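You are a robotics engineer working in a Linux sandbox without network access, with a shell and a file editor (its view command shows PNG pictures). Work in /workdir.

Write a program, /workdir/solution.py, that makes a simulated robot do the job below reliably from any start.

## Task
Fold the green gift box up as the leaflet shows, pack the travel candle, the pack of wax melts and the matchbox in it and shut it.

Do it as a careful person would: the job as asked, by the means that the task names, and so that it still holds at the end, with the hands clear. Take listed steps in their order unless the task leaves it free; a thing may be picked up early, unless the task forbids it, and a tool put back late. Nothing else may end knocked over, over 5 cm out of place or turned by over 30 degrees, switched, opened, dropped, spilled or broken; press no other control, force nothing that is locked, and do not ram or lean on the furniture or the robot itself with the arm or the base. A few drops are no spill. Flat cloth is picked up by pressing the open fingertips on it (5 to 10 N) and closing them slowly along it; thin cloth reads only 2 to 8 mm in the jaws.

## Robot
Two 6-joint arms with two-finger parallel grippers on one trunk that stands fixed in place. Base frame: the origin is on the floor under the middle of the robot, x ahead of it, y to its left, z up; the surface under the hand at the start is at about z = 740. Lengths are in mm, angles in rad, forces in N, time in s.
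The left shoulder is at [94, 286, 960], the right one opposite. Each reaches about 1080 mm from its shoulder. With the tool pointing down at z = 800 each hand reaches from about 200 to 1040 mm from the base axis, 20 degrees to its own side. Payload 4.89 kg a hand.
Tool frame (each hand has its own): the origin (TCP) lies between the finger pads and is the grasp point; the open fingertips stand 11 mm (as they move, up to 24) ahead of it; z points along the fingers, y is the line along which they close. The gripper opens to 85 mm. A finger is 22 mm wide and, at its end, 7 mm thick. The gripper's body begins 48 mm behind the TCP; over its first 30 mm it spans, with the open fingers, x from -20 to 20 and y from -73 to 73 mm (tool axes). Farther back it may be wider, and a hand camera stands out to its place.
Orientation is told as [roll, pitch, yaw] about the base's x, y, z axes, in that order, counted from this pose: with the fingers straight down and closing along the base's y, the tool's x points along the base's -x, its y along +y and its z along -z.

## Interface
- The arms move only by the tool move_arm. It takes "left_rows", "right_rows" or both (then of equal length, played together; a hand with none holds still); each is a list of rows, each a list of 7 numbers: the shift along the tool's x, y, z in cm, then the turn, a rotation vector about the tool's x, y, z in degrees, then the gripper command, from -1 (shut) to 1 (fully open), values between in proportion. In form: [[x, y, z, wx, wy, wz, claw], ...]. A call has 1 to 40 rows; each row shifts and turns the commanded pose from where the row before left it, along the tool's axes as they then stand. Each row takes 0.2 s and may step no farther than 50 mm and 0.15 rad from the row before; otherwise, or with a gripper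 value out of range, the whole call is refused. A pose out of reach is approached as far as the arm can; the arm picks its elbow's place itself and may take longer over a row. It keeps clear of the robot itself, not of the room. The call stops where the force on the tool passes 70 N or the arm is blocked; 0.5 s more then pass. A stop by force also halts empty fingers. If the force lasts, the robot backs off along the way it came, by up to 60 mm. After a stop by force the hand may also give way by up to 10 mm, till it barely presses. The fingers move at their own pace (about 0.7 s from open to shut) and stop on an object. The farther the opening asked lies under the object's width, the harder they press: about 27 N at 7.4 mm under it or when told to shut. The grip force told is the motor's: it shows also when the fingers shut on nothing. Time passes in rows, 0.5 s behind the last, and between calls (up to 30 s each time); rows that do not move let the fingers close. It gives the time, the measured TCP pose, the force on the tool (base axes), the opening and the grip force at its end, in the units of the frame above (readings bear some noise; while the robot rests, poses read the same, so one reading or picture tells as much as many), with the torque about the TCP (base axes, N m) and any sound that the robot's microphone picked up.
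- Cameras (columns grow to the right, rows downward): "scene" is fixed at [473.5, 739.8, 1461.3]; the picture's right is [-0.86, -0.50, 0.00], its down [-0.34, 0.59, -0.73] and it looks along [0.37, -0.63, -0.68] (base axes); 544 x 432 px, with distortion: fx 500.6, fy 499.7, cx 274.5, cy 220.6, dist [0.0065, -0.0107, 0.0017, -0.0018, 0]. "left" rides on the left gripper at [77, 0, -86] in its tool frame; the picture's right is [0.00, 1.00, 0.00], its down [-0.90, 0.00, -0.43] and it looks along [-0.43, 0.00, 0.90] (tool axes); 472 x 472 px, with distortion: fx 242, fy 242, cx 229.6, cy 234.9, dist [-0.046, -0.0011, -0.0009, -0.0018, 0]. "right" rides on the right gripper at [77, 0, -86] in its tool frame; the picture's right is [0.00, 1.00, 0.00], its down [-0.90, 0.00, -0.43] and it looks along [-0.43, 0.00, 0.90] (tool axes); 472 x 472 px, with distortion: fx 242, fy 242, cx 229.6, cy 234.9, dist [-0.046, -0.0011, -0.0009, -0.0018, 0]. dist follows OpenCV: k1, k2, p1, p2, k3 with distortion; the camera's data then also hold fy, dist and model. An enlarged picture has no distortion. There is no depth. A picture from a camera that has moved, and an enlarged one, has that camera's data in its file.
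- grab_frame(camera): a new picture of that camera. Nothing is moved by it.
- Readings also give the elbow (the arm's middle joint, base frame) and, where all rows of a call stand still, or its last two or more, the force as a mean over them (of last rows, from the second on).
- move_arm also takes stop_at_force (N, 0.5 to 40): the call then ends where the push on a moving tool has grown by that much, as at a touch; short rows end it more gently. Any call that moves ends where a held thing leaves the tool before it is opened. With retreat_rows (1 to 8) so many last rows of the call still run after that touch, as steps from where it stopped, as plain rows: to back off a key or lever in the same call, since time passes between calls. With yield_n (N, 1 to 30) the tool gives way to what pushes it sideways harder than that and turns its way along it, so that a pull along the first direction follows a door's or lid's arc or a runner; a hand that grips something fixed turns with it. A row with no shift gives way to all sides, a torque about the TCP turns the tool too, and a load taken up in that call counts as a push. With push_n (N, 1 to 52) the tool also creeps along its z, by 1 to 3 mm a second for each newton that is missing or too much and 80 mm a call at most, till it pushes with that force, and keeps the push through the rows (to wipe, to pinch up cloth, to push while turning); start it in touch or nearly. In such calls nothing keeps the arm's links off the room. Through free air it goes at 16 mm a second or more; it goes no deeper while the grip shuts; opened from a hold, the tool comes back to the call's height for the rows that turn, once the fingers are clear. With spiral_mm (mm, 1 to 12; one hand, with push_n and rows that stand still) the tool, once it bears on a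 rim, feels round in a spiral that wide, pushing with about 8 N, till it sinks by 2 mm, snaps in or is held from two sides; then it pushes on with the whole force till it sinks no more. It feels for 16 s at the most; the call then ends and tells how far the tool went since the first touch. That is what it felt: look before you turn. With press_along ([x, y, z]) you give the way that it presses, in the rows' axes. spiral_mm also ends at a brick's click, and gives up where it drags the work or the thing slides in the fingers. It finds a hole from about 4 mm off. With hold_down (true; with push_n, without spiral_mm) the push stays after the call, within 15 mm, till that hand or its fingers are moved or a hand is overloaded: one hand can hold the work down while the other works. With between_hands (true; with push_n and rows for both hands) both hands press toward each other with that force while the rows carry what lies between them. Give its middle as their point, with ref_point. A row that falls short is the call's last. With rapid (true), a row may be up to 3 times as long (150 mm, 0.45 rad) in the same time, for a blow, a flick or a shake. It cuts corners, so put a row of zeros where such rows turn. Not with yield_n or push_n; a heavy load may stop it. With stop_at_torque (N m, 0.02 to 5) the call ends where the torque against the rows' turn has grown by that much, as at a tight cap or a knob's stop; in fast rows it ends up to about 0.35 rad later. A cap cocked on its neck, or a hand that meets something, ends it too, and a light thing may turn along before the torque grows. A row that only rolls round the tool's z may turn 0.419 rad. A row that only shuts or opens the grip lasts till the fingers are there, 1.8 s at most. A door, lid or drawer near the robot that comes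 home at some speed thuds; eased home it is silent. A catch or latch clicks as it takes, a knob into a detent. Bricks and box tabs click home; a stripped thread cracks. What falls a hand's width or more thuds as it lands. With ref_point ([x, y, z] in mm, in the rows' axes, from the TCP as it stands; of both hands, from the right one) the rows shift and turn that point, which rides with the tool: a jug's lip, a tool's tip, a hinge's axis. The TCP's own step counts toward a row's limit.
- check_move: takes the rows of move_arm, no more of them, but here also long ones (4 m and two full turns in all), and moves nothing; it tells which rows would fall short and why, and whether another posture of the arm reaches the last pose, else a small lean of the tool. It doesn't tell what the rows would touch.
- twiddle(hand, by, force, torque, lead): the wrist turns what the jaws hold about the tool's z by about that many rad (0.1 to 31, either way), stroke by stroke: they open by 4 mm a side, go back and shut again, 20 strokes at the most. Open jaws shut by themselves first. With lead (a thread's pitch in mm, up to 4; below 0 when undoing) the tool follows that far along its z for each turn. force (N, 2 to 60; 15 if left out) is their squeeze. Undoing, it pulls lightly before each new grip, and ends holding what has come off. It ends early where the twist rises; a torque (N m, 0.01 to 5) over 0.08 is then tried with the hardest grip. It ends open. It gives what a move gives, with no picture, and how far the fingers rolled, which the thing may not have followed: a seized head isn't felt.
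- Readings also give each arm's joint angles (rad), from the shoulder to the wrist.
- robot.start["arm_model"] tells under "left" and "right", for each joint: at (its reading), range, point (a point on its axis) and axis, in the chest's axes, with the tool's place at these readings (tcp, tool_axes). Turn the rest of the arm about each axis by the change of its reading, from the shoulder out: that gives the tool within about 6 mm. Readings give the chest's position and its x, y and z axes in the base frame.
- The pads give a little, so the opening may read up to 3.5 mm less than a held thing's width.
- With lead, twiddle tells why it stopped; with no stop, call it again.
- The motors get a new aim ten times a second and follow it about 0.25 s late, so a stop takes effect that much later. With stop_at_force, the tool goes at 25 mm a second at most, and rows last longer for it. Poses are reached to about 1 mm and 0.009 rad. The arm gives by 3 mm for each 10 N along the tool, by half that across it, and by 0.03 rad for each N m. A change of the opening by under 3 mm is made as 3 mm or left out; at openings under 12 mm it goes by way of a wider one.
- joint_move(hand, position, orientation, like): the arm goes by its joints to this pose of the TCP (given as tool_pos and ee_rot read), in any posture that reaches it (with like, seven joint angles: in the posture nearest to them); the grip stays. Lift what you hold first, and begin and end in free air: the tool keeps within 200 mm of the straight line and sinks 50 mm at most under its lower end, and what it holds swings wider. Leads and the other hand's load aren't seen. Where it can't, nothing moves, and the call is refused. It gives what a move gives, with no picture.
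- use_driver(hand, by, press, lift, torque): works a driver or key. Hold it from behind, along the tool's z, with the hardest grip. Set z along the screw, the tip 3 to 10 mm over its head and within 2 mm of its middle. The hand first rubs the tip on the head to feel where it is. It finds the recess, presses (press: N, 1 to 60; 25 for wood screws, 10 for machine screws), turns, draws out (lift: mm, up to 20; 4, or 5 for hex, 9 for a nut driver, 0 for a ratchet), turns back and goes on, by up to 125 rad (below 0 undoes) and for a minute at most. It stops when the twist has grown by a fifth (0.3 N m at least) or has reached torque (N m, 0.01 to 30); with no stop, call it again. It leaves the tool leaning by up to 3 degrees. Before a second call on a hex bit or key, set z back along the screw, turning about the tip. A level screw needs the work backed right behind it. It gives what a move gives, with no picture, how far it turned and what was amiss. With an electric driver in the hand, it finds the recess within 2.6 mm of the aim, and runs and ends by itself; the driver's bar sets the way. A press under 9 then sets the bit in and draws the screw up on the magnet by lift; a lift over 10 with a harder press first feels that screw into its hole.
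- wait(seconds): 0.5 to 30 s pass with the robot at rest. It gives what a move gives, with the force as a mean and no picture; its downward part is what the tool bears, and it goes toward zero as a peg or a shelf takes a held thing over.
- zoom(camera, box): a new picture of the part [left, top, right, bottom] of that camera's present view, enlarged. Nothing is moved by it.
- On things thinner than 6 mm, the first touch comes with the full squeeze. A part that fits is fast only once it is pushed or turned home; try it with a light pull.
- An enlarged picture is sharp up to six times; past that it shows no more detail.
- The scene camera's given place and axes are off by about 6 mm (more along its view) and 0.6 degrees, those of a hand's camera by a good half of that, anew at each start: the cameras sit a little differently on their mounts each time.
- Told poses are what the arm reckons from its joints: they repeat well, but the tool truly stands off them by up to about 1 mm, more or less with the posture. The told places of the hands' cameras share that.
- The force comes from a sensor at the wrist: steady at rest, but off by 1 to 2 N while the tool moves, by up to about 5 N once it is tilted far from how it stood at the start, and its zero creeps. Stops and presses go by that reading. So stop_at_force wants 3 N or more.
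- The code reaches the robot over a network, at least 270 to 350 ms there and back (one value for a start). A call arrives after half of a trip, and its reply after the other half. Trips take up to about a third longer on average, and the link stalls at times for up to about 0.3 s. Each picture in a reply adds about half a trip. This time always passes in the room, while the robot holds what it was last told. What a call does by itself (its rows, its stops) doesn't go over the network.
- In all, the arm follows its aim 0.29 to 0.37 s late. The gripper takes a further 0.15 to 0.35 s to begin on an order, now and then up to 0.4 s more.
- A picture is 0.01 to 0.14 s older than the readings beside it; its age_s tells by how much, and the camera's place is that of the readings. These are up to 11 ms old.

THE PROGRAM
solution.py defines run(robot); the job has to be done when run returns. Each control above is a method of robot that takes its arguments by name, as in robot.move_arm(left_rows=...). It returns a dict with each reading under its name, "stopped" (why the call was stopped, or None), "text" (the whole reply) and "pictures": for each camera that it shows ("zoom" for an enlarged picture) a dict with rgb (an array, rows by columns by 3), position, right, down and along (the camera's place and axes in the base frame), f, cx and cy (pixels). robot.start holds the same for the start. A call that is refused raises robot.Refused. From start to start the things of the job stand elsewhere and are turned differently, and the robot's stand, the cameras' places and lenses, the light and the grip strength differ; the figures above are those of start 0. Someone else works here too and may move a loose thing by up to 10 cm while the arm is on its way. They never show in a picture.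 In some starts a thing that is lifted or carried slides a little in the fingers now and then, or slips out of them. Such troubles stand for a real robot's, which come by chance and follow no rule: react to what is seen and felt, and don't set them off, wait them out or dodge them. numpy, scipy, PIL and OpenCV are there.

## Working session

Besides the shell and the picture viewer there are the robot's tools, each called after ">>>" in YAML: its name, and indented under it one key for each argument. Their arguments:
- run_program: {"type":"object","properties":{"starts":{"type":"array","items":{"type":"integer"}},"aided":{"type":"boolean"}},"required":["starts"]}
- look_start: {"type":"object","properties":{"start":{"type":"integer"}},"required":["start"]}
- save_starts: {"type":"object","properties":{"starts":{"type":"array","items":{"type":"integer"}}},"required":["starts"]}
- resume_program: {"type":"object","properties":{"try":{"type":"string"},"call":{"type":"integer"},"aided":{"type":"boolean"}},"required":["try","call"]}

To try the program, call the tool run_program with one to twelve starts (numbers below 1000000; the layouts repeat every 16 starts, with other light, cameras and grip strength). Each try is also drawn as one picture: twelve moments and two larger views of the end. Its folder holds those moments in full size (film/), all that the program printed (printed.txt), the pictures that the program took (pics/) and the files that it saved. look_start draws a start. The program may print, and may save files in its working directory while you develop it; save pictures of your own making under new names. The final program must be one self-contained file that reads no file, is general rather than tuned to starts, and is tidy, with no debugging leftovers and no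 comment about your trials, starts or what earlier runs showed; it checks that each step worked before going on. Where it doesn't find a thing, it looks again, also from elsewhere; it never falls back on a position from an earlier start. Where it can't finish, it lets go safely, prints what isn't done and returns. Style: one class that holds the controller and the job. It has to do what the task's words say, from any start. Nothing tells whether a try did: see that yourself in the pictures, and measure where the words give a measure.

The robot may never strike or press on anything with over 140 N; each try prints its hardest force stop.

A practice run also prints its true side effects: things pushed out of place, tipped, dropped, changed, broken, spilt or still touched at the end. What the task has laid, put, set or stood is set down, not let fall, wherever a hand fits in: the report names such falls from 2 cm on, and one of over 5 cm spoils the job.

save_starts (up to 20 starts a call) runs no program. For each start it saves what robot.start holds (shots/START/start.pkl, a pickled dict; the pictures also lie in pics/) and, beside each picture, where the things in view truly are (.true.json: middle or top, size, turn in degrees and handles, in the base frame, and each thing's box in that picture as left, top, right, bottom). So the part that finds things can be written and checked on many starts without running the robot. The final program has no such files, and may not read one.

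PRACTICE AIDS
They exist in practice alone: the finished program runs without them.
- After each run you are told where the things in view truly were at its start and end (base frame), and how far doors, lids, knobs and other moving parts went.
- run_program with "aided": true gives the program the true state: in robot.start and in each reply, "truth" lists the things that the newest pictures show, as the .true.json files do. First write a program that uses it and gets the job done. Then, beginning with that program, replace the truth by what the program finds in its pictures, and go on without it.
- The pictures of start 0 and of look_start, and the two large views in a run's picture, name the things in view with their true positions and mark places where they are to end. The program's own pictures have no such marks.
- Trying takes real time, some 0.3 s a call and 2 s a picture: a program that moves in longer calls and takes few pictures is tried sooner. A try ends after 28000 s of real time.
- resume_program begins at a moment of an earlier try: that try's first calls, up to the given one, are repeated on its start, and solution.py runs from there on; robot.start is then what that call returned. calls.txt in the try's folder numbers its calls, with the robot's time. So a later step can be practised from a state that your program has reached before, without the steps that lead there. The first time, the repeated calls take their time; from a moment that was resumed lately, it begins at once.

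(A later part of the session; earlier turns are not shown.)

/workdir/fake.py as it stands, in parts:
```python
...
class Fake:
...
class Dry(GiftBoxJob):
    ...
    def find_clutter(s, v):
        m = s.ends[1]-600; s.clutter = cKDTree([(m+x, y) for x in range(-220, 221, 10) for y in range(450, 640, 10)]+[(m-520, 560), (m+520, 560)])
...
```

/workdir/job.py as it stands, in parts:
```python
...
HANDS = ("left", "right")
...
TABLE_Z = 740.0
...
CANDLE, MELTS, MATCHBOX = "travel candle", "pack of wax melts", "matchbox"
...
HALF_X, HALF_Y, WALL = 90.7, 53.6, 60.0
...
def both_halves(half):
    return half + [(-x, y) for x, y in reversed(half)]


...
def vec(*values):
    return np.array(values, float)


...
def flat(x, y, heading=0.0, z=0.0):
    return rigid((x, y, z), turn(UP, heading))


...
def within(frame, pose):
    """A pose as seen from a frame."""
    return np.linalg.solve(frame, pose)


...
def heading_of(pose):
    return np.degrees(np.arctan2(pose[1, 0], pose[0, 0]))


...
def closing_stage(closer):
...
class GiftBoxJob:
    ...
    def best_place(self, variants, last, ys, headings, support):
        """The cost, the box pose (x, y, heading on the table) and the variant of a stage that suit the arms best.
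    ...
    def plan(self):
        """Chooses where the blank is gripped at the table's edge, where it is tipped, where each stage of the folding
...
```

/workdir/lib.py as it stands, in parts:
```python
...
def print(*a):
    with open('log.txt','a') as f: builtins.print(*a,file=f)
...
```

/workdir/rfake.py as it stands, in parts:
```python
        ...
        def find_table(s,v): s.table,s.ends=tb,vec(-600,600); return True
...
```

```bash
cd /workdir && cp job.py good_049.py; ls runs/049_start210 runs/049_start210/film; ls runs/049_start210/pics | tail -20; head -30 runs/049_start210/calls.txt; grep -c click runs/049_start*/calls.txt
```

```text
runs/049_start210:
calls.txt
film
film.png
pics
printed.txt
solution.py

runs/049_start210/film:
00_0s.png
01_18s.png
02_60s.png
03_84s.png
04_113s.png
05_202s.png
06_262s.png
07_378s.png
08_481s.png
09_592s.png
10_816s.png
11_896s.png
301_zoom.json
301_zoom.png
302_zoom.json
302_zoom.png
313_zoom.json
313_zoom.png
314_zoom.json
314_zoom.png
327_zoom.json
327_zoom.png
328_zoom.json
328_zoom.png
339_zoom.json
339_zoom.png
340_zoom.json
340_zoom.png
355_zoom.json
355_zoom.png
356_zoom.json
356_zoom.png
1 2.4 s move_arm
2 2.7 s zoom
3 5.4 s move_arm
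4 5.7 s zoom
5 6.3 s grab_frame
6 9.9 s move_arm
7 10.2 s zoom
8 12.0 s grab_frame
9 14.9 s move_arm
10 16.3 s move_arm
11 18.4 s move_arm
12 23.0 s move_arm
13 24.5 s move_arm
14 27.2 s move_arm
15 27.5 s zoom
16 28.1 s zoom
17 31.4 s move_arm
18 31.8 s zoom
19 35.1 s move_arm
20 35.5 s zoom
21 39.9 s move_arm
22 40.3 s zoom
23 44.0 s move_arm
24 48.6 s move_arm
25 49.0 s zoom
26 53.2 s move_arm
27 53.6 s zoom
28 57.7 s move_arm
29 59.7 s move_arm
30 60.1 s zoom
runs/049_start200/calls.txt:0
runs/049_start201/calls.txt:0
runs/049_start202/calls.txt:0
runs/049_start203/calls.txt:0
runs/049_start204/calls.txt:0
runs/049_start205/calls.txt:0
runs/049_start206/calls.txt:0
runs/049_start207/calls.txt:0
runs/049_start208/calls.txt:0
runs/049_start209/calls.txt:0
runs/049_start210/calls.txt:0
runs/049_start214/calls.txt:0
```

View /workdir/runs/049_start210/film.png

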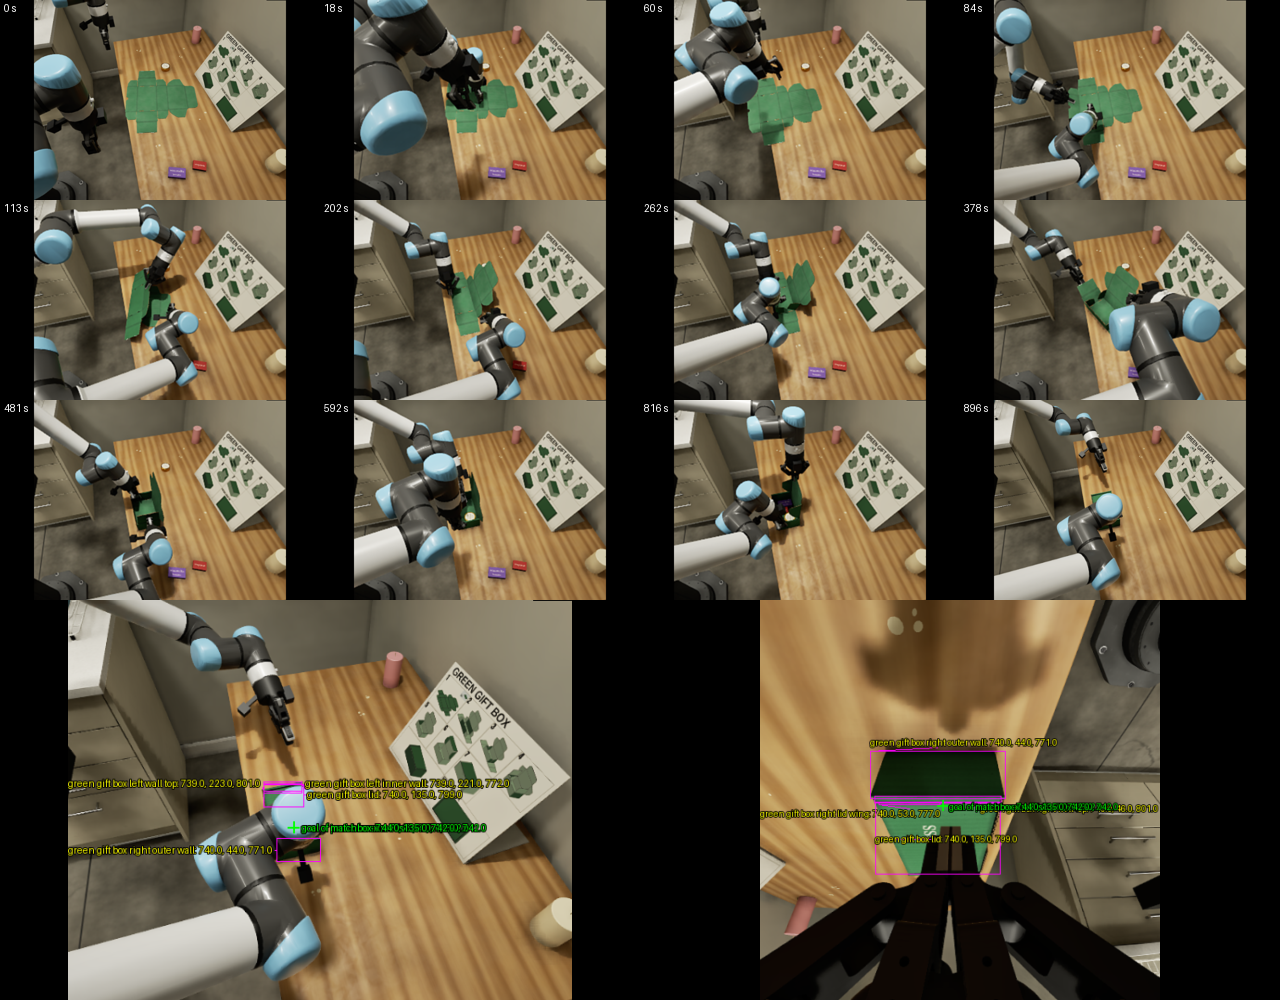

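```bash
cd /workdir && cat > endsheet.py <<'E'
import sys,glob,os
from PIL import Image, ImageDraw
run=sys.argv[1]
dirs=sorted(glob.glob(f'runs/{run}_start*'))
S=250
im=Image.new('RGB',(S*6,S*((len(dirs)+1)//2)))
for i,d in enumerate(dirs):
    z=sorted(glob.glob(d+'/pics/*_zoom.png'),key=lambda p:int(os.path.basename(p).split('_')[0]))
    for k,idx in enumerate((-8,-6,-2)):
        p=Image.open(z[idx]).convert('RGB').resize((S,S))
        p=p.point(lambda v:int(255*(v/255)**0.7))
        ImageDraw.Draw(p).text((3,3),d.split('start')[1]+' '+os.path.basename(z[idx])[:3],fill=(255,255,0))
        im.paste(p,(S*(3*(i%2)+k),S*(i//2)))
im.save('/tmp/a.png')
E
python3 endsheet.py 049
```

```text
(no output)
```

View /tmp/a.png

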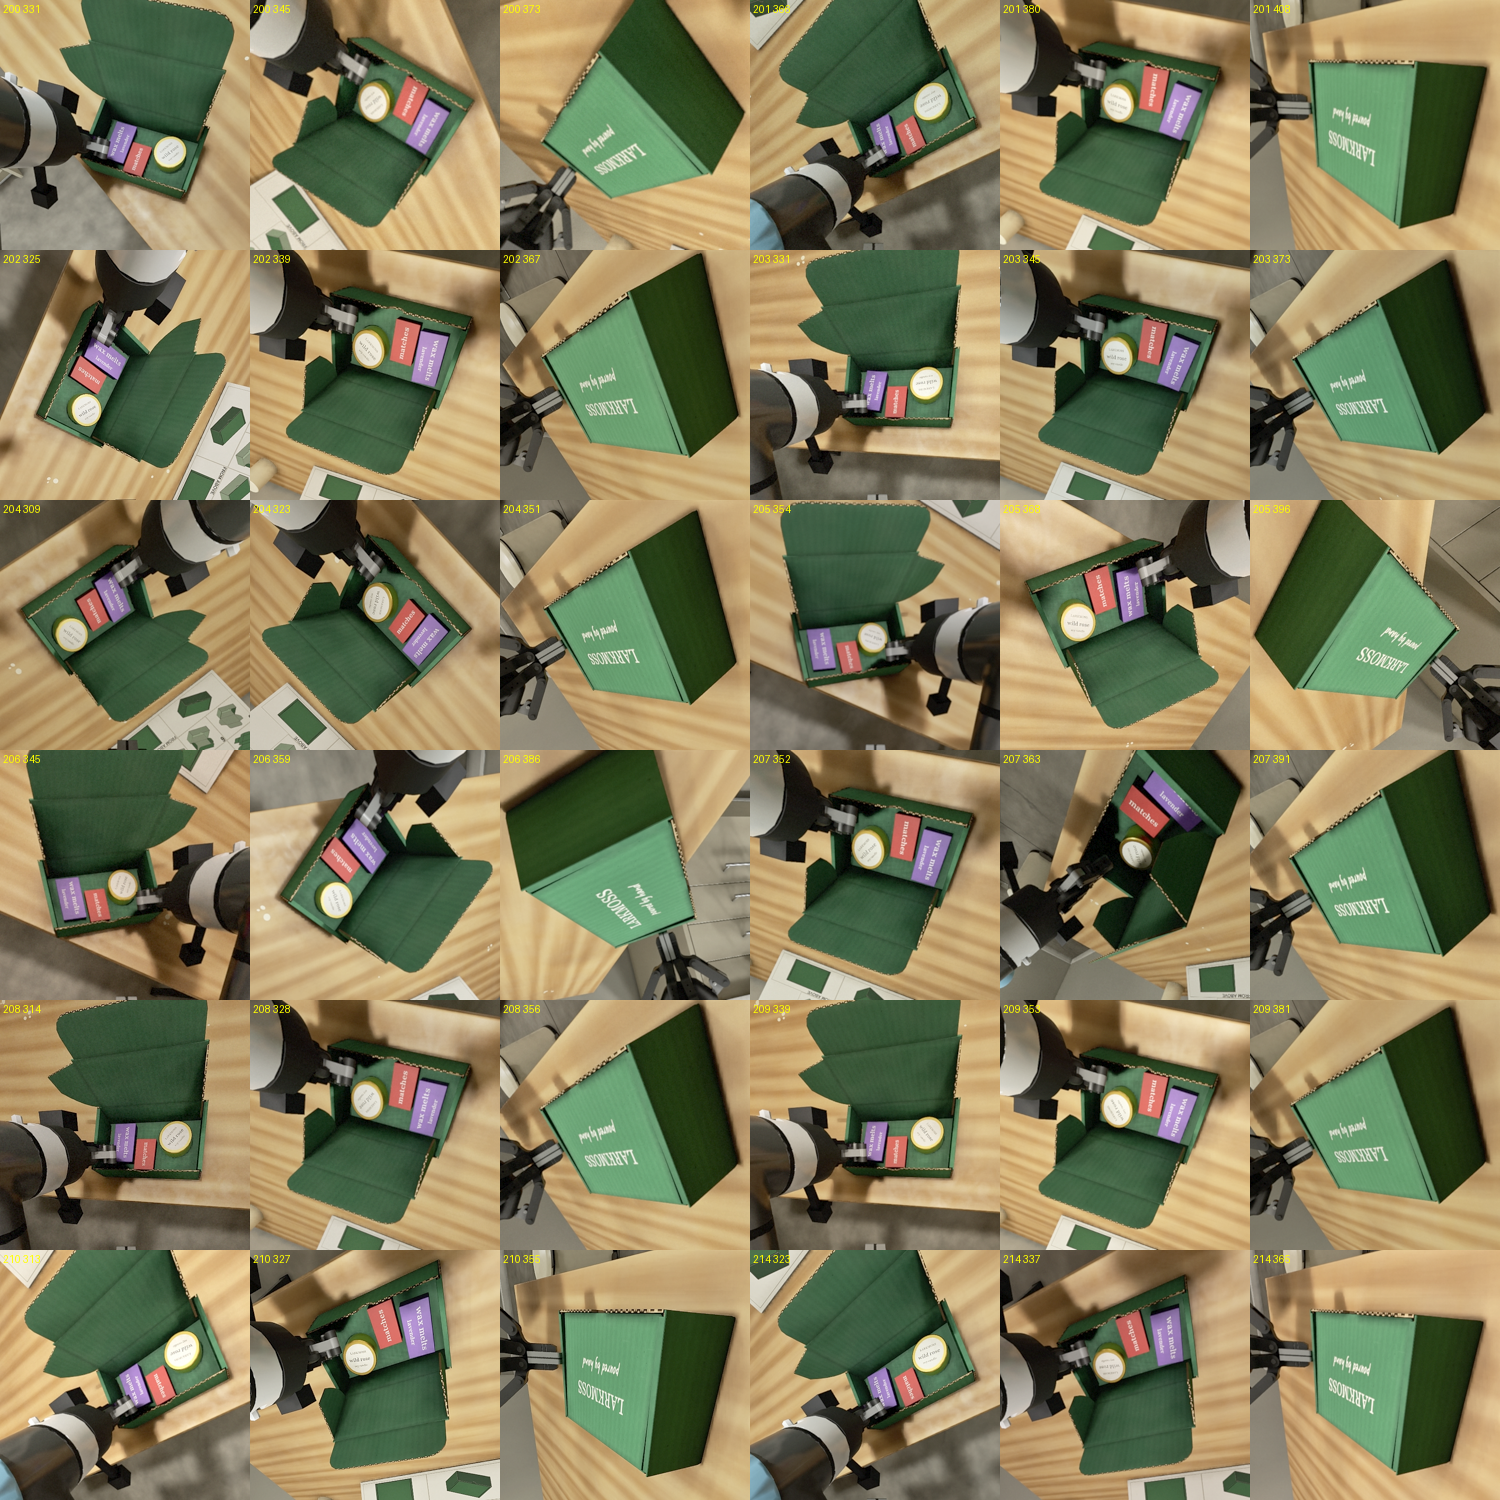

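```bash
cd /workdir && cat rfake.py && cat fake.py
```

```text
"""dry run on random layouts: python3 rfake.py first count"""
from fake import *
import io, contextlib
from multiprocessing import Pool
def one(seed):
    g=np.random.default_rng(seed); U=g.uniform
    kind=g.choice(4,p=[.55,.25,.12,.08])
    rob,base=[((U(120,270),U(-640,-570),90),0),((U(120,270),U(-640,-570),134),13),((U(650,780),U(-340,-270),134),8),((U(-80,120),U(-640,-570),90),0)][kind]
    if base==0: base=int(g.choice([0,1,2,3,4,5,7,9,10,11,12,15]))
    f=Fake(base); tb=np.linalg.inv(flat(*rob)); tb[2,3]=TABLE_Z
    while 1:
        b=flat(U(-80,140),U(100,230),g.choice([U(-60,60),U(-180,180)])); P=carry(b,card_points({}))
        if P[:,1].min()>0 and P[:,1].max()<440: break
    put=lambda n,p: f.T.__setitem__(n,dict(centre=(tb@p)[:3,3],yaw=heading_of(tb@p)))
    put('green gift box',b); done=[]
    for n,xs in ((CANDLE,(-420,-120)),(MELTS,(150,440)),(MATCHBOX,(110,440))):
        for _ in range(999):
            p=flat(U(*xs),U(50,420),U(-180,180)); w=(tb@p)[:2,3]
            if np.linalg.norm(P[:,:2]-p[:2,3],axis=1).min()>45 and all(gap(p,q)>90 for q in done) and np.linalg.norm(w)<1120 and min(np.linalg.norm(w-(60,s*420)) for s in (-1,1))<1020: break
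        put(n,p); done.append(p)
    class R(Dry):
        def find_table(s,v): s.table,s.ends=tb,vec(-600,600); return True
    j=R(f); out=io.StringIO(); t=time.time()
    with contextlib.redirect_stdout(out):
        try:
            for what,step in j.steps(): step()
            j.stand_clear()
        except Exception as e: print('   FAIL',what,repr(e),[f'{x.name}:{x.lineno}' for x in traceback.extract_tb(e.__traceback__)][-3:])
    o=out.getvalue(); takes=o.count('take '); lines=[l for l in re.sub(r'   take \S+ \S+ lean \S+ \S+ True','',o).split('\n') if l.strip()]
    return f"{seed} k{kind} rob({rob[0]:.0f},{rob[1]:.0f}) takes {takes} calls {f.n} cpu {time.time()-t:.0f}"+''.join('\n'+l[:210] for l in lines[-3:]), bool(lines) or takes>7
if __name__=='__main__':
    seeds=range(int(sys.argv[1]),int(sys.argv[1])+int(sys.argv[2]))
    with Pool(os.cpu_count()) as p: res=p.map(one,seeds,1)
    for r,bad in res:
        if bad: print(r)
    print(sum(b for _,b in res),'of',len(res),'flagged')
"""kinematic dry run without vision:  python3 fake.py starts..."""
import sys, os, pickle, json, time, traceback
from job import *
np.set_printoptions(precision=1, suppress=True, linewidth=200)
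def where(skip=('call', 'send', 'go', '<module>', 'move_arm', 'follow','where')):
    fr = sys._getframe(1); names = []
    while fr: names.append(f'{fr.f_code.co_name}:{fr.f_lineno}'); fr = fr.f_back
    return [n for n in names if n.split(':')[0] not in skip][:4]
class Fake:
    class Refused(Exception): pass
    def __init__(s, n):
        s.start = pickle.load(open(f'/workdir/shots/{n}/start.pkl', 'rb')); s.T = {}
        for c in ('scene', 'left', 'right'):
            for t in json.load(open(f'/workdir/shots/{n}/pics/000_{c}.true.json'))['things']: s.T[t['name']] = t
        k = GiftBoxJob(s); s.cmd = {h: k.pose(h) for h in HANDS}; s.q = {h: k.joints(h) for h in HANDS}; s.op = dict(k.jaw); s.n = s.t = s.pics = 0
    def reply(s, text=''):
        s.n += 1; s.t += .9
        r = dict(s.start, stopped=None, text=text)
        for h in HANDS:
            r[h+'_tool_pos'] = s.cmd[h][:3, 3].tolist(); r[h+'_ee_rot'] = Rotation.from_matrix(s.cmd[h][:3, :3]@TOOL_DOWN).as_euler('xyz').tolist()
            r[h+'_joint angles'] = np.insert(s.q[h], 2, 0).tolist(); r[h+'_opening'] = s.op[h]; r[h+'_grasp_force'] = 20
        return r
    def move_arm(s, **kw):
        rows = {h: kw[h+'_rows'] for h in HANDS if h+'_rows' in kw}; bad = {}; j = s.job
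        for i in range(len(next(iter(rows.values())))):
            s.t += .2
            for h, R in rows.items():
                r = np.array(R[i]); assert np.linalg.norm(r[:3]) <= 5.0 and np.linalg.norm(r[3:6]) <= 8.59, r
                s.cmd[h] = s.cmd[h]@rigid(r[:3]*10, Rotation.from_rotvec(np.radians(r[3:6])).as_matrix()); s.op[h] = (r[6]+1)*42.5
                q = solve_arm(h, s.cmd[h])[0]
                if np.isnan(q).any(): bad.setdefault(h+' unreachable', (i, s.cmd[h][:3, 3].round(), s.q[h].round(2))); continue
                if np.abs(q-s.q[h]).max() > .6: bad.setdefault(h+' jump', (i, s.q[h].round(1), q.round(1)))
                s.q[h] = q
            B = {h: place_arm(h, s.q[h], s.op[h])[1] for h in HANDS}
            for h in rows:
                c = j.room(B[h][:, :30])[0]
                if c < min(-2, bad.get(h+' room', (9,))[0]): bad[h+' room'] = (round(c), i)
                for name, p in j.things.items():
                    if name not in j.packed and name != j.load[h] and name != getattr(j, 'taking', None):
                        c = room_between(B[h], np.r_[p[:3, 3], 28])[0]
                        if c < min(0, bad.get(h+name, (9,))[0]): bad[h+name] = (round(c), i)
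            d = min(room_between(B['left'][:, :34], B['right'][:, :30])[0], room_between(B['left'][:, :30], B['right'][:, :34])[0])
            if d < min(0, bad.get('arms', (99,))[0]): bad['arms'] = (round(d), i)
        if bad: print('  ', s.n+1, where(), bad)
        r = s.reply('heard: click, click' if 'push_n' in kw else '')
        if 'push_n' in kw:
            for h in rows: s.cmd[h][2, 3] -= 5
        return r
    def wait(s, seconds): s.t += seconds; return s.reply()
    def grab_frame(s, camera): s.pics += 1; return dict(s.reply(), pictures=s.start['pictures'])
    def zoom(s, camera, box): s.pics += 1; return dict(s.reply(), pictures={'zoom': s.start['pictures'][camera]})
class Dry(GiftBoxJob):
    def __init__(s, r):
        super().__init__(r); r.job = s; s.v0 = [GiftBoxJob.view(s, c, p) for c, p in r.start['pictures'].items()]; s.done = set()
    def view(s, c, p=None): return s.v0[0]
    def once(s, k): return k not in s.done and not s.done.add(k)
    def find_table(s, v): return GiftBoxJob.find_table(s, s.v0) if s.once('t') else True
    def find_blank(s, v): t = s.robot.T['green gift box']; return flat(*t['centre'][:2], t['yaw'], TABLE_Z)
    def find_edge(s, v): return True
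    def find_clutter(s, v):
        m = s.ends[1]-600; s.clutter = cKDTree([(m+x, y) for x in range(-220, 221, 10) for y in range(450, 640, 10)]+[(m-520, 560), (m+520, 560)])
    def spot_things(s, names, views, near=None):
        for n in names:
            t = s.robot.T[n]; s.things.setdefault(n, flat(*t['centre'][:2], t['yaw'], TABLE_Z+THINGS[n]['size'][2]/2))
            if near is s.box and near is not None: s.things[n] = s.box@flat(*np.add(THINGS[n]['place'], THINGS[n]['push'] or 0), -90, 12)
        return True
    def search_box(s, v, c): return s.box, s.angles
    def fit_box(s, v, box, angles, c, cams):
        if len(v) < 2: print('   no view', where())
        return box, dict(angles), 1
    def holds(s, *a): return True
    def take(s, name, hand, *a):
        s.taking = name; r = super().take(name, hand, *a); print(f'   take {name.split()[-1]} {hand} lean {np.degrees(np.arccos(-a[0][2,2])):.0f} w{a[1]}', r, end='' if r else '\n'); return r
    def steps(s):
        def wrapped(what, f):
            def g():
                t = time.time(); f(); V and print(f'  {what}: call {s.robot.n} t={s.robot.t:.0f} cpu {time.time()-t:.0f}')
            return what, g
        return [wrapped(*x) for x in super().steps()]
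V = '-v' in sys.argv
if __name__ == '__main__':
    for n in [int(a) for a in sys.argv[1:] if a != '-v']:
        f = Fake(n); j = Dry(f); t = time.time(); print('==', n)
        try:
            for what, step in j.steps(): step()
            j.stand_clear()
        except Exception as e: print('   FAIL', repr(e), [f'{x.name}:{x.lineno}' for x in traceback.extract_tb(e.__traceback__)][-5:])
        print('   end', j.holder, j.closer, f.n, 'calls', f.pics, 'pics', round(f.t), 's; cpu', round(time.time()-t))
```

```bash
cd /workdir && cat dev.py dev_solution.py sm ed.py
```

```text
import builtins, pickle, sys, os, glob, time, traceback
from job import *
np.set_printoptions(precision=1, suppress=True, linewidth=200)
def log(*a):
    with open('log.txt', 'a') as f: builtins.print(*a, file=f)
SHORT={'front wall':'F','back wall':'B','lid':'LID','tuck flap':'TUCK'}
MINE={'front':'F','back':'B','lid':'LID','tuck':'TUCK'}
for s in ('left','right'):
    for n,m,k in (('front ear','front ear','fe'),('back ear','back ear','be'),('outer wall','outer','o'),('wall top','rim','t'),('inner wall','inner','i'),('lid wing','wing','w')):
        SHORT[f'{s} {n}']=MINE[f'{s} {m}']=s[0].upper()+k
class Spy:
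    """wraps the robot: logs calls, keeps the truth"""
    def __init__(s, robot):
        s._r = robot; s.Refused = robot.Refused; s.start = dict(robot.start); s.truth = {}; s.n = 0; s.shown = {}; s.take(robot.start)
    def take(s, r):
        s.fresh = set()
        for t in r.get('truth') or []:
            n = t['name'].replace('green gift box ', ''); n = SHORT.get(n, n); s.truth[n] = t; s.fresh.add(n)
    def state(s, everything=False):
        out = []
        for n in sorted(s.fresh):
            t = s.truth[n]
            if 'now' in t:
                if abs(t['now']-s.shown.get(n, 0)) > 2.5 or (everything and abs(t['now']) > 1): out.append(f"{n}={t['now']:.0f}"); s.shown[n] = t['now']
            elif 'centre' in t:
                v = np.array([*t['centre'], t['yaw'], t.get('tilt', 0)])
                if np.abs(v-s.shown.get(n, 1e9)).max() > 2.5: out.append(f"{n.split()[-1] if n in THINGS or 'box' in n else n}@"+','.join(f'{x:.0f}' for x in v)); s.shown[n] = v
        return ' '.join(out)
    def __getattr__(s, name):
        f = getattr(s._r, name)
        def call(**kw):
            r = f(**kw); s.n += 1; s.take(r)
            fr = sys._getframe(1); names = []
            while fr and len(names) < 14: names.append(fr.f_code.co_name); fr = fr.f_back
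            who = [n for n in names if n not in ('send', 'follow', 'go', 'call', '<lambda>', '<dictcomp>', '<listcomp>', '<genexpr>', '<module>', 'run', 'g')][:2]
            msg = f"[{s.n}] {'<'.join(who)}"; note = ''
            for h in HANDS:
                if h+'_rows' in kw:
                    F = np.array(r[h+'_ft_force']); msg += f' {h[0].upper()}'
                    if np.linalg.norm(F) > 7: note += f' F={F}'
                    if (r[h+'_grasp_force'] > 3 and r[h+'_opening'] > .2 and 'set_jaw' in who) or 'set_down' in who: note += f" o={r[h+'_opening']}/{r[h+'_grasp_force']:.0f}N"
            if r.get('stopped'): note += ' STOP '+r['stopped'][8:62]
            extra = [l for l in r['text'].split('\n') if l and not l.startswith(('left_', 'right_', 'clock', 'chest', 'left joints', 'right joints', 'stopped', 'stops so'))]
            if extra and name in ('move_arm', 'wait'): note += ' !'+' / '.join(extra)[:140]
            st = s.state()
            if st or note: log(msg+note, st)
            return r
        return call
class Dev(GiftBoxJob):
    def __init__(s, robot, resume=None, until=None, cheat=False):
        spy = Spy(robot); s.first_step = 0; s.until = until
        if resume:
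            t, k = resume.split(':')
            d, spy.n, spy.truth = pickle.load(open(glob.glob(f'/workdir/runs/{t}*/mark_{k}.pkl')[0], 'rb')); s.__dict__.update(d); s.robot = spy; s.first_step = int(k); s.until = until
        else: super().__init__(spy)
        s.spy = spy; s.cheat = cheat
    def steps(s):
        def wrapped(k, what, f):
            def g():
                d = {a: v for a, v in s.__dict__.items() if a not in ('robot', 'spy')}
                pickle.dump((d, s.spy.n, s.spy.truth), open(f'mark_{k}.pkl', 'wb')); log(f'=== {k} {what}: call {s.spy.n} t={s.now["clock"]:.0f}')
                try: f()
                except BaseException as e: log('FAIL', repr(e), [f'{x.name}:{x.lineno}' for x in traceback.extract_tb(e.__traceback__)][-6:]); raise
            return what, g
        return [wrapped(k, *x) for k, x in enumerate(super().steps())][s.first_step:s.until]
    def resync(s, box=True):
        s.now = s.spy.start; s.aim = {h: s.pose(h) for h in HANDS}; s.jaw = {h: min(85., s.now[h+'_opening']) for h in HANDS}
        if box: s.box = s.true_box()
    def true_box(s):
        b = s.spy.truth.get('green gift box'); return None if b is None else flat(*b['centre'][:2], b['yaw'], TABLE_Z)
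    def plan(s):
        super().plan(); W = lambda p: '(%.0f,%.0f,%.0f)' % (*within(s.table, p)[:2, 3], heading_of(within(s.table, p)))
        log(f'table {heading_of(s.table):.1f} d={s.table[:2,3]@s.table[:2,1]:.0f} ends {s.ends} clutter {s.clutter.n} blank {W(s.box)} '+' '.join(map(W,s.places.values())), s.holder, s.closer, s.swing)
    def keep(s, tag, views, *more):
        pickle.dump(([{k: v.astype('f2') if k == 'colour' else v for k, v in w.items()} for w in views if w], dict(s.mount), s.spy.truth, *more), open(f'v_{s.spy.n}_{tag}.pkl', 'wb'))
    def search_box(s, views, creases):
        s.keep('box', views, s.box, dict(s.angles), creases); return super().search_box(views, creases)
    def find_clutter(s, views):
        s.keep('survey', views, s.table, s.ends, s.box, s.things); return super().find_clutter(views)
    def fit_box(s, views, box, angles, creases, cameras):
        b, a, q = super().fit_box(views, box, angles, creases, cameras); T = s.spy.truth; t = s.true_box()
        err = '' if t is None else 'err %.1f,%.1f,%.1f' % (*within(t, b)[:2, 3], heading_of(within(t, b)))
        log(f'   fit[{s.spy.n}] {len(views)}v q={q:.2f} {err}', *(f"{MINE[c]} {a[c]:.0f}/{T.get(MINE[c], {}).get('now', np.nan) if MINE[c] in s.spy.fresh else np.nan:.0f}" for c in creases))
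        if s.cheat and t is not None and not cameras:
            return t, {**a, **{c: T[MINE[c]]['now'] for c in creases if MINE[c] in T}}, 1
        return b, a, q
    def spot_things(s, names, views, near=None):
        s.keep('thing', views, list(names), near, s.table, s.ends); ok = super().spot_things(names, views, near); T = s.spy.truth
        log(f'   spot[{s.spy.n}]', ok, *(f"{n.split()[-1]} {(s.things[n][:2,3]-T[n]['centre'][:2]).round(1)}"+('' if n == CANDLE else f" {wrap(2*(heading_of(s.things[n])-T[n]['yaw']))/2:.0f}") for n in names if n in s.things and n in T))
        return ok
    def take(s, name, hand, grip, width):
        s.grip = grip; s.dev = np.zeros(3); return super().take(name, hand, grip, width)
    def send(s, h, goals, options):
        r = super().send(h, goals, options)
        if s.load[h] in s.spy.fresh:
            t = s.spy.truth[s.load[h]]; want = s.pose(h) @ np.linalg.inv(s.grip); e = carry(np.linalg.inv(want), t['centre'])
            if np.abs(e-s.dev).max() > 3.5 or t.get('tilt', 0) > 6: log(f'    in hand {e} tilt {t.get("tilt",0)}'); s.dev = e
        e = s.pose(h)[:3, 3]-s.aim[h][:3, 3]; a = np.degrees(np.linalg.norm(turn_between(s.pose(h), s.aim[h])))
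        if 'push_n' not in options and (np.linalg.norm(e) > 7 or a > 2): log(f'    {h} off by {e} {a:.1f}deg')
        return r
import sys; sys.path.insert(0,'/workdir')
from dev import *
def run(robot): Dev(robot, cheat=False).run()
#!/bin/bash
# summary of the runs with this number
for d in /workdir/runs/$1_start*; do echo "--- $(basename $d): $(cat $d/printed.txt | tail -2 | cut -c1-150 | tr '\n' ' ')"; grep -h "FAIL\|off by\|in hand\|leant\|thud\|left the tool.*@\|q=0\.[0-6]\|False" $d/log.txt | cut -c1-${2:-150} | grep -v "press<press_rim" | head -${3:-8}; grep -h "===" $d/log.txt | awk '{for(i=1;i<=NF;i++) if($i=="call") printf "%s:%s ", $2, $(i+1)}'; echo; done
def sub(f,a,b,n=1):
    f='/workdir/parts/'+f+'.py' if '/' not in f and not f.endswith('.py') else f
    s=open(f).read(); assert s.count(a)==n or (n==0 and a in s),(f,s.count(a),a); open(f,'w').write(s.replace(a,b))
def between(f,a,b,new):
    f='/workdir/parts/'+f+'.py'
    s=open(f).read(); i=s.index(a); k=s.index(b,i) if b else len(s); open(f,'w').write(s[:i]+new+s[k:])
```

```bash
cd /workdir && cat > /tmp/lay.py <<'E'
import sys; sys.path.insert(0,'/workdir')
from fake import *
for n in range(16):
    f=Fake(n); j=Dry(f); j.find_table(None)
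    inv=np.linalg.inv(j.table); mid=j.ends.mean()
    r=inv[:2,3]-(mid,0)
    def P(name):
        t=f.T[name]; p=within(j.table,flat(*t['centre'][:2],t['yaw'])); return '(%4.0f,%3.0f,%4.0f)'%(p[0,3]-mid,p[1,3],heading_of(p))
    print(n,'rob (%.0f,%.0f,%.0f)'%(*r,heading_of(inv)),'len %.0f'%np.ptp(j.ends),*(P(k) for k in ('green gift box',CANDLE,MELTS,MATCHBOX) if k in f.T))
E
python3 /tmp/lay.py; python3 rfake.py 0 1; python3 rfake.py 15 1; python3 rfake.py 21 1
```

```text
0 rob (193,-583,90) len 1187 (   0,141,  10) (-212,351,  54) ( 285,223, -62) ( 238,316, -71)
1 rob (193,-585,90) len 1185 ( -24,185, -36) (-315,386, -49) ( 172,287,  99) ( 327,355,  34)
2 rob (213,-626,90) len 1208 ( -25,139, -12) (-225,298,-151) ( 405,180,  70) ( 400,282,-114)
3 rob (192,-633,91) len 1212 (  27,145, 133) (-303,353,  56) ( 363,416,-147) ( 366,279,-131)
4 rob (230,-580,90) len 1210 (  20,179,   7) (-271, 97,-165) ( 300,368, 135) ( 340,131, 116)
5 rob (246,-590,90) len 1186 ( -34,160,  -4) (-261,318,-177) ( 316,126, -69) ( 430,115, 162)
6 rob (235,-623,91) len 1260 (   7,118, -14) (-222,357,  22) ( 242,384, 145) ( 428,342,-124)
7 rob (166,-582,91) len 1199 (  98,197,  20) (-218,155, 169) ( 359,411,  58) ( 357,144,  84)
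8 rob (749,-294,134) len 1219 (  82,110, -16) (-112,295, 110) ( 312,397, 121) ( 322,160, 151)
9 rob (198,-626,90) len 1200 (  62,207, 145) (-321,294,-148) ( 309,211, 112) ( 332,306, 159)
10 rob (137,-588,90) len 1189 (  47,141,  23) (-421,320, 152) ( 302,167, 131) ( 418, 52,-150)
11 rob (148,-580,90) len 1205 ( -61,168,  17) (-337,261,-166) ( 330,142,  19) ( 206,330,  66)
12 rob (144,-585,90) len 1181 ( 125,136,   2) (-242,353, 115) ( 408,329,  74) ( 319,259,-137)
13 rob (84,-582,134) len 1091 (  -8,218,  51) (-374,228,-150) ( 371,261,  39) ( 149,119, 170)
14 rob (244,-595,134) len 1192 ( -27,198,  48) (-376,176, 107) ( 269,313,   7) ( 114, 63,-106)
15 rob (146,-576,90) len 1191 ( -41,181,  57) (-400,113, -95) ( 207,301, -20) ( 361,201,  34)
0 k1 rob(122,-583) takes 2 calls 228 cpu 14
   FAIL pack the things RuntimeError('the travel candle cannot be moved to a free spot') ['pack:1348', 'put_aside:1323', 'choose:1319']
1 of 1 flagged
15 k1 rob(127,-600) takes 0 calls 6 cpu 10
   FAIL find the blank and the things RuntimeError('the table has no place where both hands can fold the box') ['g:77', 'survey:1188', 'plan:1162']
1 of 1 flagged
21 k1 rob(133,-596) takes 5 calls 310 cpu 19
   277 ['sweep:1557', 'fold_wings:1682', 'g:77', 'one:26'] {'right room': (-5, 4)}
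1 of 1 flagged
```

```bash
cd /workdir && cat > /tmp/pl.py <<'E'
import sys; sys.path.insert(0,'/workdir')
from fake import *
from multiprocessing import Pool
def one(rob):
    f=Fake(13); tb=np.linalg.inv(flat(*rob)); tb[2,3]=TABLE_Z
    j=Dry(f); j.table,j.ends=tb,vec(-600,600); j.find_clutter(None); j.box=tb@flat(0,200,40)
    out=[]; bp=j.best_place
    def spy(*a):
        r=bp(*a); out.append('%.0f(%s %s)'%(r[0],','.join('%.0f'%v for v in r[1]),r[2])); return r
    j.best_place=spy
    try: j.plan()
    except RuntimeError as e: out.append('FAIL')
    return f'{rob}\n  '+' '.join(out[:6])+'\n  '+' '.join(out[6:])
with Pool(2) as p:
    for r in p.map(one,[(x,y,a) for a in (134,) for x in (90,127,160) for y in (-580,-600,-635)]+[(127,-600,136),(127,-600,131)]): print(r)
E
python3 /tmp/pl.py
```

```text
(90, -580, 134)
  10(90,68,45 0) 3(30,68,10 0) 2(-60,105,-5 0) inf(-60,105,-5 None) 8(-150,0,52 0) 2(-30,26,0 0)
  2(0,105,30 0) 5(-30,68,15 30) 2(-30,68,15 0) inf(-30,68,15 None) 5(-120,0,52 0) 4(-240,26,0 0) FAIL
(90, -600, 134)
  12(120,68,50 0) 5(-60,68,15 0) 1(-60,105,-10 0) inf(-60,105,-10 None) 9(-30,0,52 0) 2(0,26,0 0)
  2(0,105,30 0) 6(-150,68,20 30) 3(-120,78,15 0) inf(-120,78,15 None) 4(-90,0,52 0) 4(-210,26,0 0) FAIL
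(90, -635, 134)
  inf(0 None) 6(-90,78,75 0) 2(-120,90,-10 0) inf(-120,90,-10 None) inf(0 None) 1(0,26,0 0)
  4(60,90,35 0) 14(-210,68,40 65) 6(-120,78,80 0) inf(-120,78,80 None) 9(-30,30,60 0) 4(-180,26,0 0) FAIL
(127, -580, 134)
  6(150,68,50 0) 4(90,68,15 0) 3(-30,105,-5 0) 7(30,90,30 right) 9(0,0,52 0) 3(0,26,0 0)
  2(0,105,30 0) 4(0,68,15 30) 2(0,68,15 0) 7(30,90,30 right) 4(-60,0,52 0) 4(-210,26,0 0)
(127, -600, 134)
  11(150,68,50 0) 5(0,68,15 0) 2(-30,105,-10 0) inf(-30,105,-10 None) 9(0,0,52 0) 2(30,26,0 0)
  2(0,105,30 0) 6(-90,68,25 30) 2(-90,78,15 0) inf(-90,78,15 None) 4(-60,0,52 0) 3(-180,26,0 0) FAIL
(127, -635, 134)
  inf(0 None) 5(0,68,60 0) 3(-120,105,-10 0) inf(-120,105,-10 None) inf(0 None) 1(0,26,0 0)
  3(0,68,30 0) 13(-150,68,40 65) 5(-150,90,80 0) inf(-150,90,80 None) 6(30,0,52 0) 3(-150,26,0 0) FAIL
(160, -580, 134)
  6(150,78,50 0) 3(120,68,15 0) 3(0,105,-5 0) 4(60,90,30 right) 8(60,0,52 0) 2(30,26,0 0)
  2(0,105,30 0) 4(0,78,20 30) 2(0,78,20 0) 4(60,90,30 right) 3(-30,0,52 0) 3(-180,26,0 0)
(160, -600, 134)
  8(180,78,55 0) 5(120,68,40 0) 3(0,105,-10 0) 8(90,105,35 right) 9(30,0,52 0) 2(90,26,0 0)
  3(30,105,30 0) 6(-60,68,25 30) 2(-60,78,15 0) 8(90,105,35 right) 4(-30,0,52 0) 3(-150,26,0 0)
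(160, -635, 134)
  inf(0 None) 5(0,68,60 0) 3(-90,105,-10 0) inf(-90,105,-10 None) inf(0 None) 1(0,26,0 0)
  4(60,90,35 0) 13(-120,68,40 65) 4(-120,90,75 0) inf(-120,90,75 None) 4(60,30,60 0) 3(-120,26,0 0) FAIL
(127, -600, 136)
  inf(0 None) 4(0,90,60 0) 2(-90,105,-5 0) inf(-90,105,-5 None) 13(-60,30,60 0) 1(0,26,0 0)
  3(0,90,30 0) 7(-30,68,35 65) 4(-120,68,15 0) inf(-120,68,15 None) 4(0,30,60 0) 3(-180,26,0 0) FAIL
(127, -600, 131)
  6(150,68,50 0) 4(90,68,20 0) 3(0,105,-10 0) 3(60,90,30 right) 8(30,0,52 0) 2(90,26,0 0)
  2(0,105,30 0) 4(0,68,15 30) 2(0,68,15 0) 3(60,90,30 right) 3(0,0,52 0) 3(-180,26,0 0)
```

```bash
cd /workdir && cat > /tmp/pl2.py <<'E'
import sys; sys.path.insert(0,'/workdir')
from fake import *
from multiprocessing import Pool
def one(rob):
    f=Fake(13); tb=np.linalg.inv(flat(*rob)); tb[2,3]=TABLE_Z
    j=Dry(f); j.table,j.ends=tb,vec(-600,600); j.find_clutter(None); j.box=tb@flat(0,200,40)
    out=[]
    ys, headings = (105, 90, 120, 78, 68), range(-80, 81, 5)
    for closer in HANDS:
        sc=closing_stage(closer); o=[]
        for name,idx in (('wingH',[0]),('wingC+tuck',[1]),('lid',[2]),('1+2',[1,2]),('pack',[3]),('rims',[4,5]),('345',[3,4,5]),('0345',[0,3,4,5])):
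            r=j.best_place({0:(0,[sc[k] for k in idx])},(0,),ys,headings,both_halves([(HALF_X,-40)]))
            o.append('%s %.0f(%s)'%(name,r[0],','.join('%.0f'%v for v in r[1])))
        out.append('  '+closer+': '+' '.join(o))
    return f'{rob}\n'+'\n'.join(out)
with Pool(2) as p:
    for r in p.map(one,[(127,-600,134),(127,-635,134),(160,-635,134),(200,-635,134),(250,-635,134),(130,-635,136)]): print(r)
E
python3 /tmp/pl2.py
```

```text
(127, -600, 134)
  left: wingH 1(0,105,0) wingC+tuck inf(0) lid inf(0) 1+2 inf(0) pack 3(-30,68,-5) rims 1(0,105,10) 345 3(-30,68,-5) 0345 3(-30,68,-5)
  right: wingH 3(0,105,40) wingC+tuck 1(0,105,0) lid 2(0,105,15) 1+2 2(0,105,15) pack 1(0,105,0) rims 1(0,105,10) 345 1(0,105,10) 0345 3(0,105,40)
(127, -635, 134)
  left: wingH 1(0,105,0) wingC+tuck inf(0) lid inf(0) 1+2 inf(0) pack 10(-210,68,-10) rims 3(0,68,10) 345 11(-180,68,-5) 0345 11(-180,68,-5)
  right: wingH 3(0,105,45) wingC+tuck 1(0,105,0) lid 2(0,105,25) 1+2 2(0,90,20) pack 1(0,105,0) rims 3(0,68,10) 345 3(0,68,10) 0345 4(-90,105,45)
(160, -635, 134)
  left: wingH 1(0,105,0) wingC+tuck inf(0) lid inf(0) 1+2 inf(0) pack 10(-180,68,-10) rims 2(0,68,5) 345 11(-150,68,-5) 0345 11(-150,68,-5)
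  right: wingH 3(0,105,45) wingC+tuck 1(0,105,0) lid 2(0,105,25) 1+2 2(0,90,20) pack 1(0,105,0) rims 2(0,68,5) 345 2(0,68,5) 0345 4(-30,105,45)
(200, -635, 134)
  left: wingH 1(0,105,0) wingC+tuck inf(0) lid inf(0) 1+2 inf(0) pack 10(-120,68,-10) rims 2(0,78,10) 345 10(-120,68,-5) 0345 10(-120,68,-5)
  right: wingH 3(0,105,45) wingC+tuck 1(0,105,0) lid 2(0,105,25) 1+2 2(0,90,20) pack 1(0,105,0) rims 2(0,78,10) 345 2(0,78,10) 0345 3(0,105,45)
(250, -635, 134)
  left: wingH 1(0,105,0) wingC+tuck inf(0) lid inf(0) 1+2 inf(0) pack 9(-90,68,-10) rims 2(0,78,10) 345 9(-60,68,-5) 0345 9(-60,68,-5)
  right: wingH 3(0,105,50) wingC+tuck 1(0,105,0) lid 2(0,105,25) 1+2 2(0,90,20) pack 1(0,105,0) rims 2(0,78,10) 345 2(0,78,10) 0345 3(0,105,50)
(130, -635, 136)
  left: wingH 1(0,105,0) wingC+tuck inf(0) lid inf(0) 1+2 inf(0) pack inf(0) rims 3(-30,68,15) 345 inf(0) 0345 inf(0)
  right: wingH 3(0,105,45) wingC+tuck 1(0,105,0) lid 2(0,105,30) 1+2 2(0,90,25) pack 1(0,105,0) rims 3(-30,68,15) 345 3(-30,68,15) 0345 7(-120,105,50)
```

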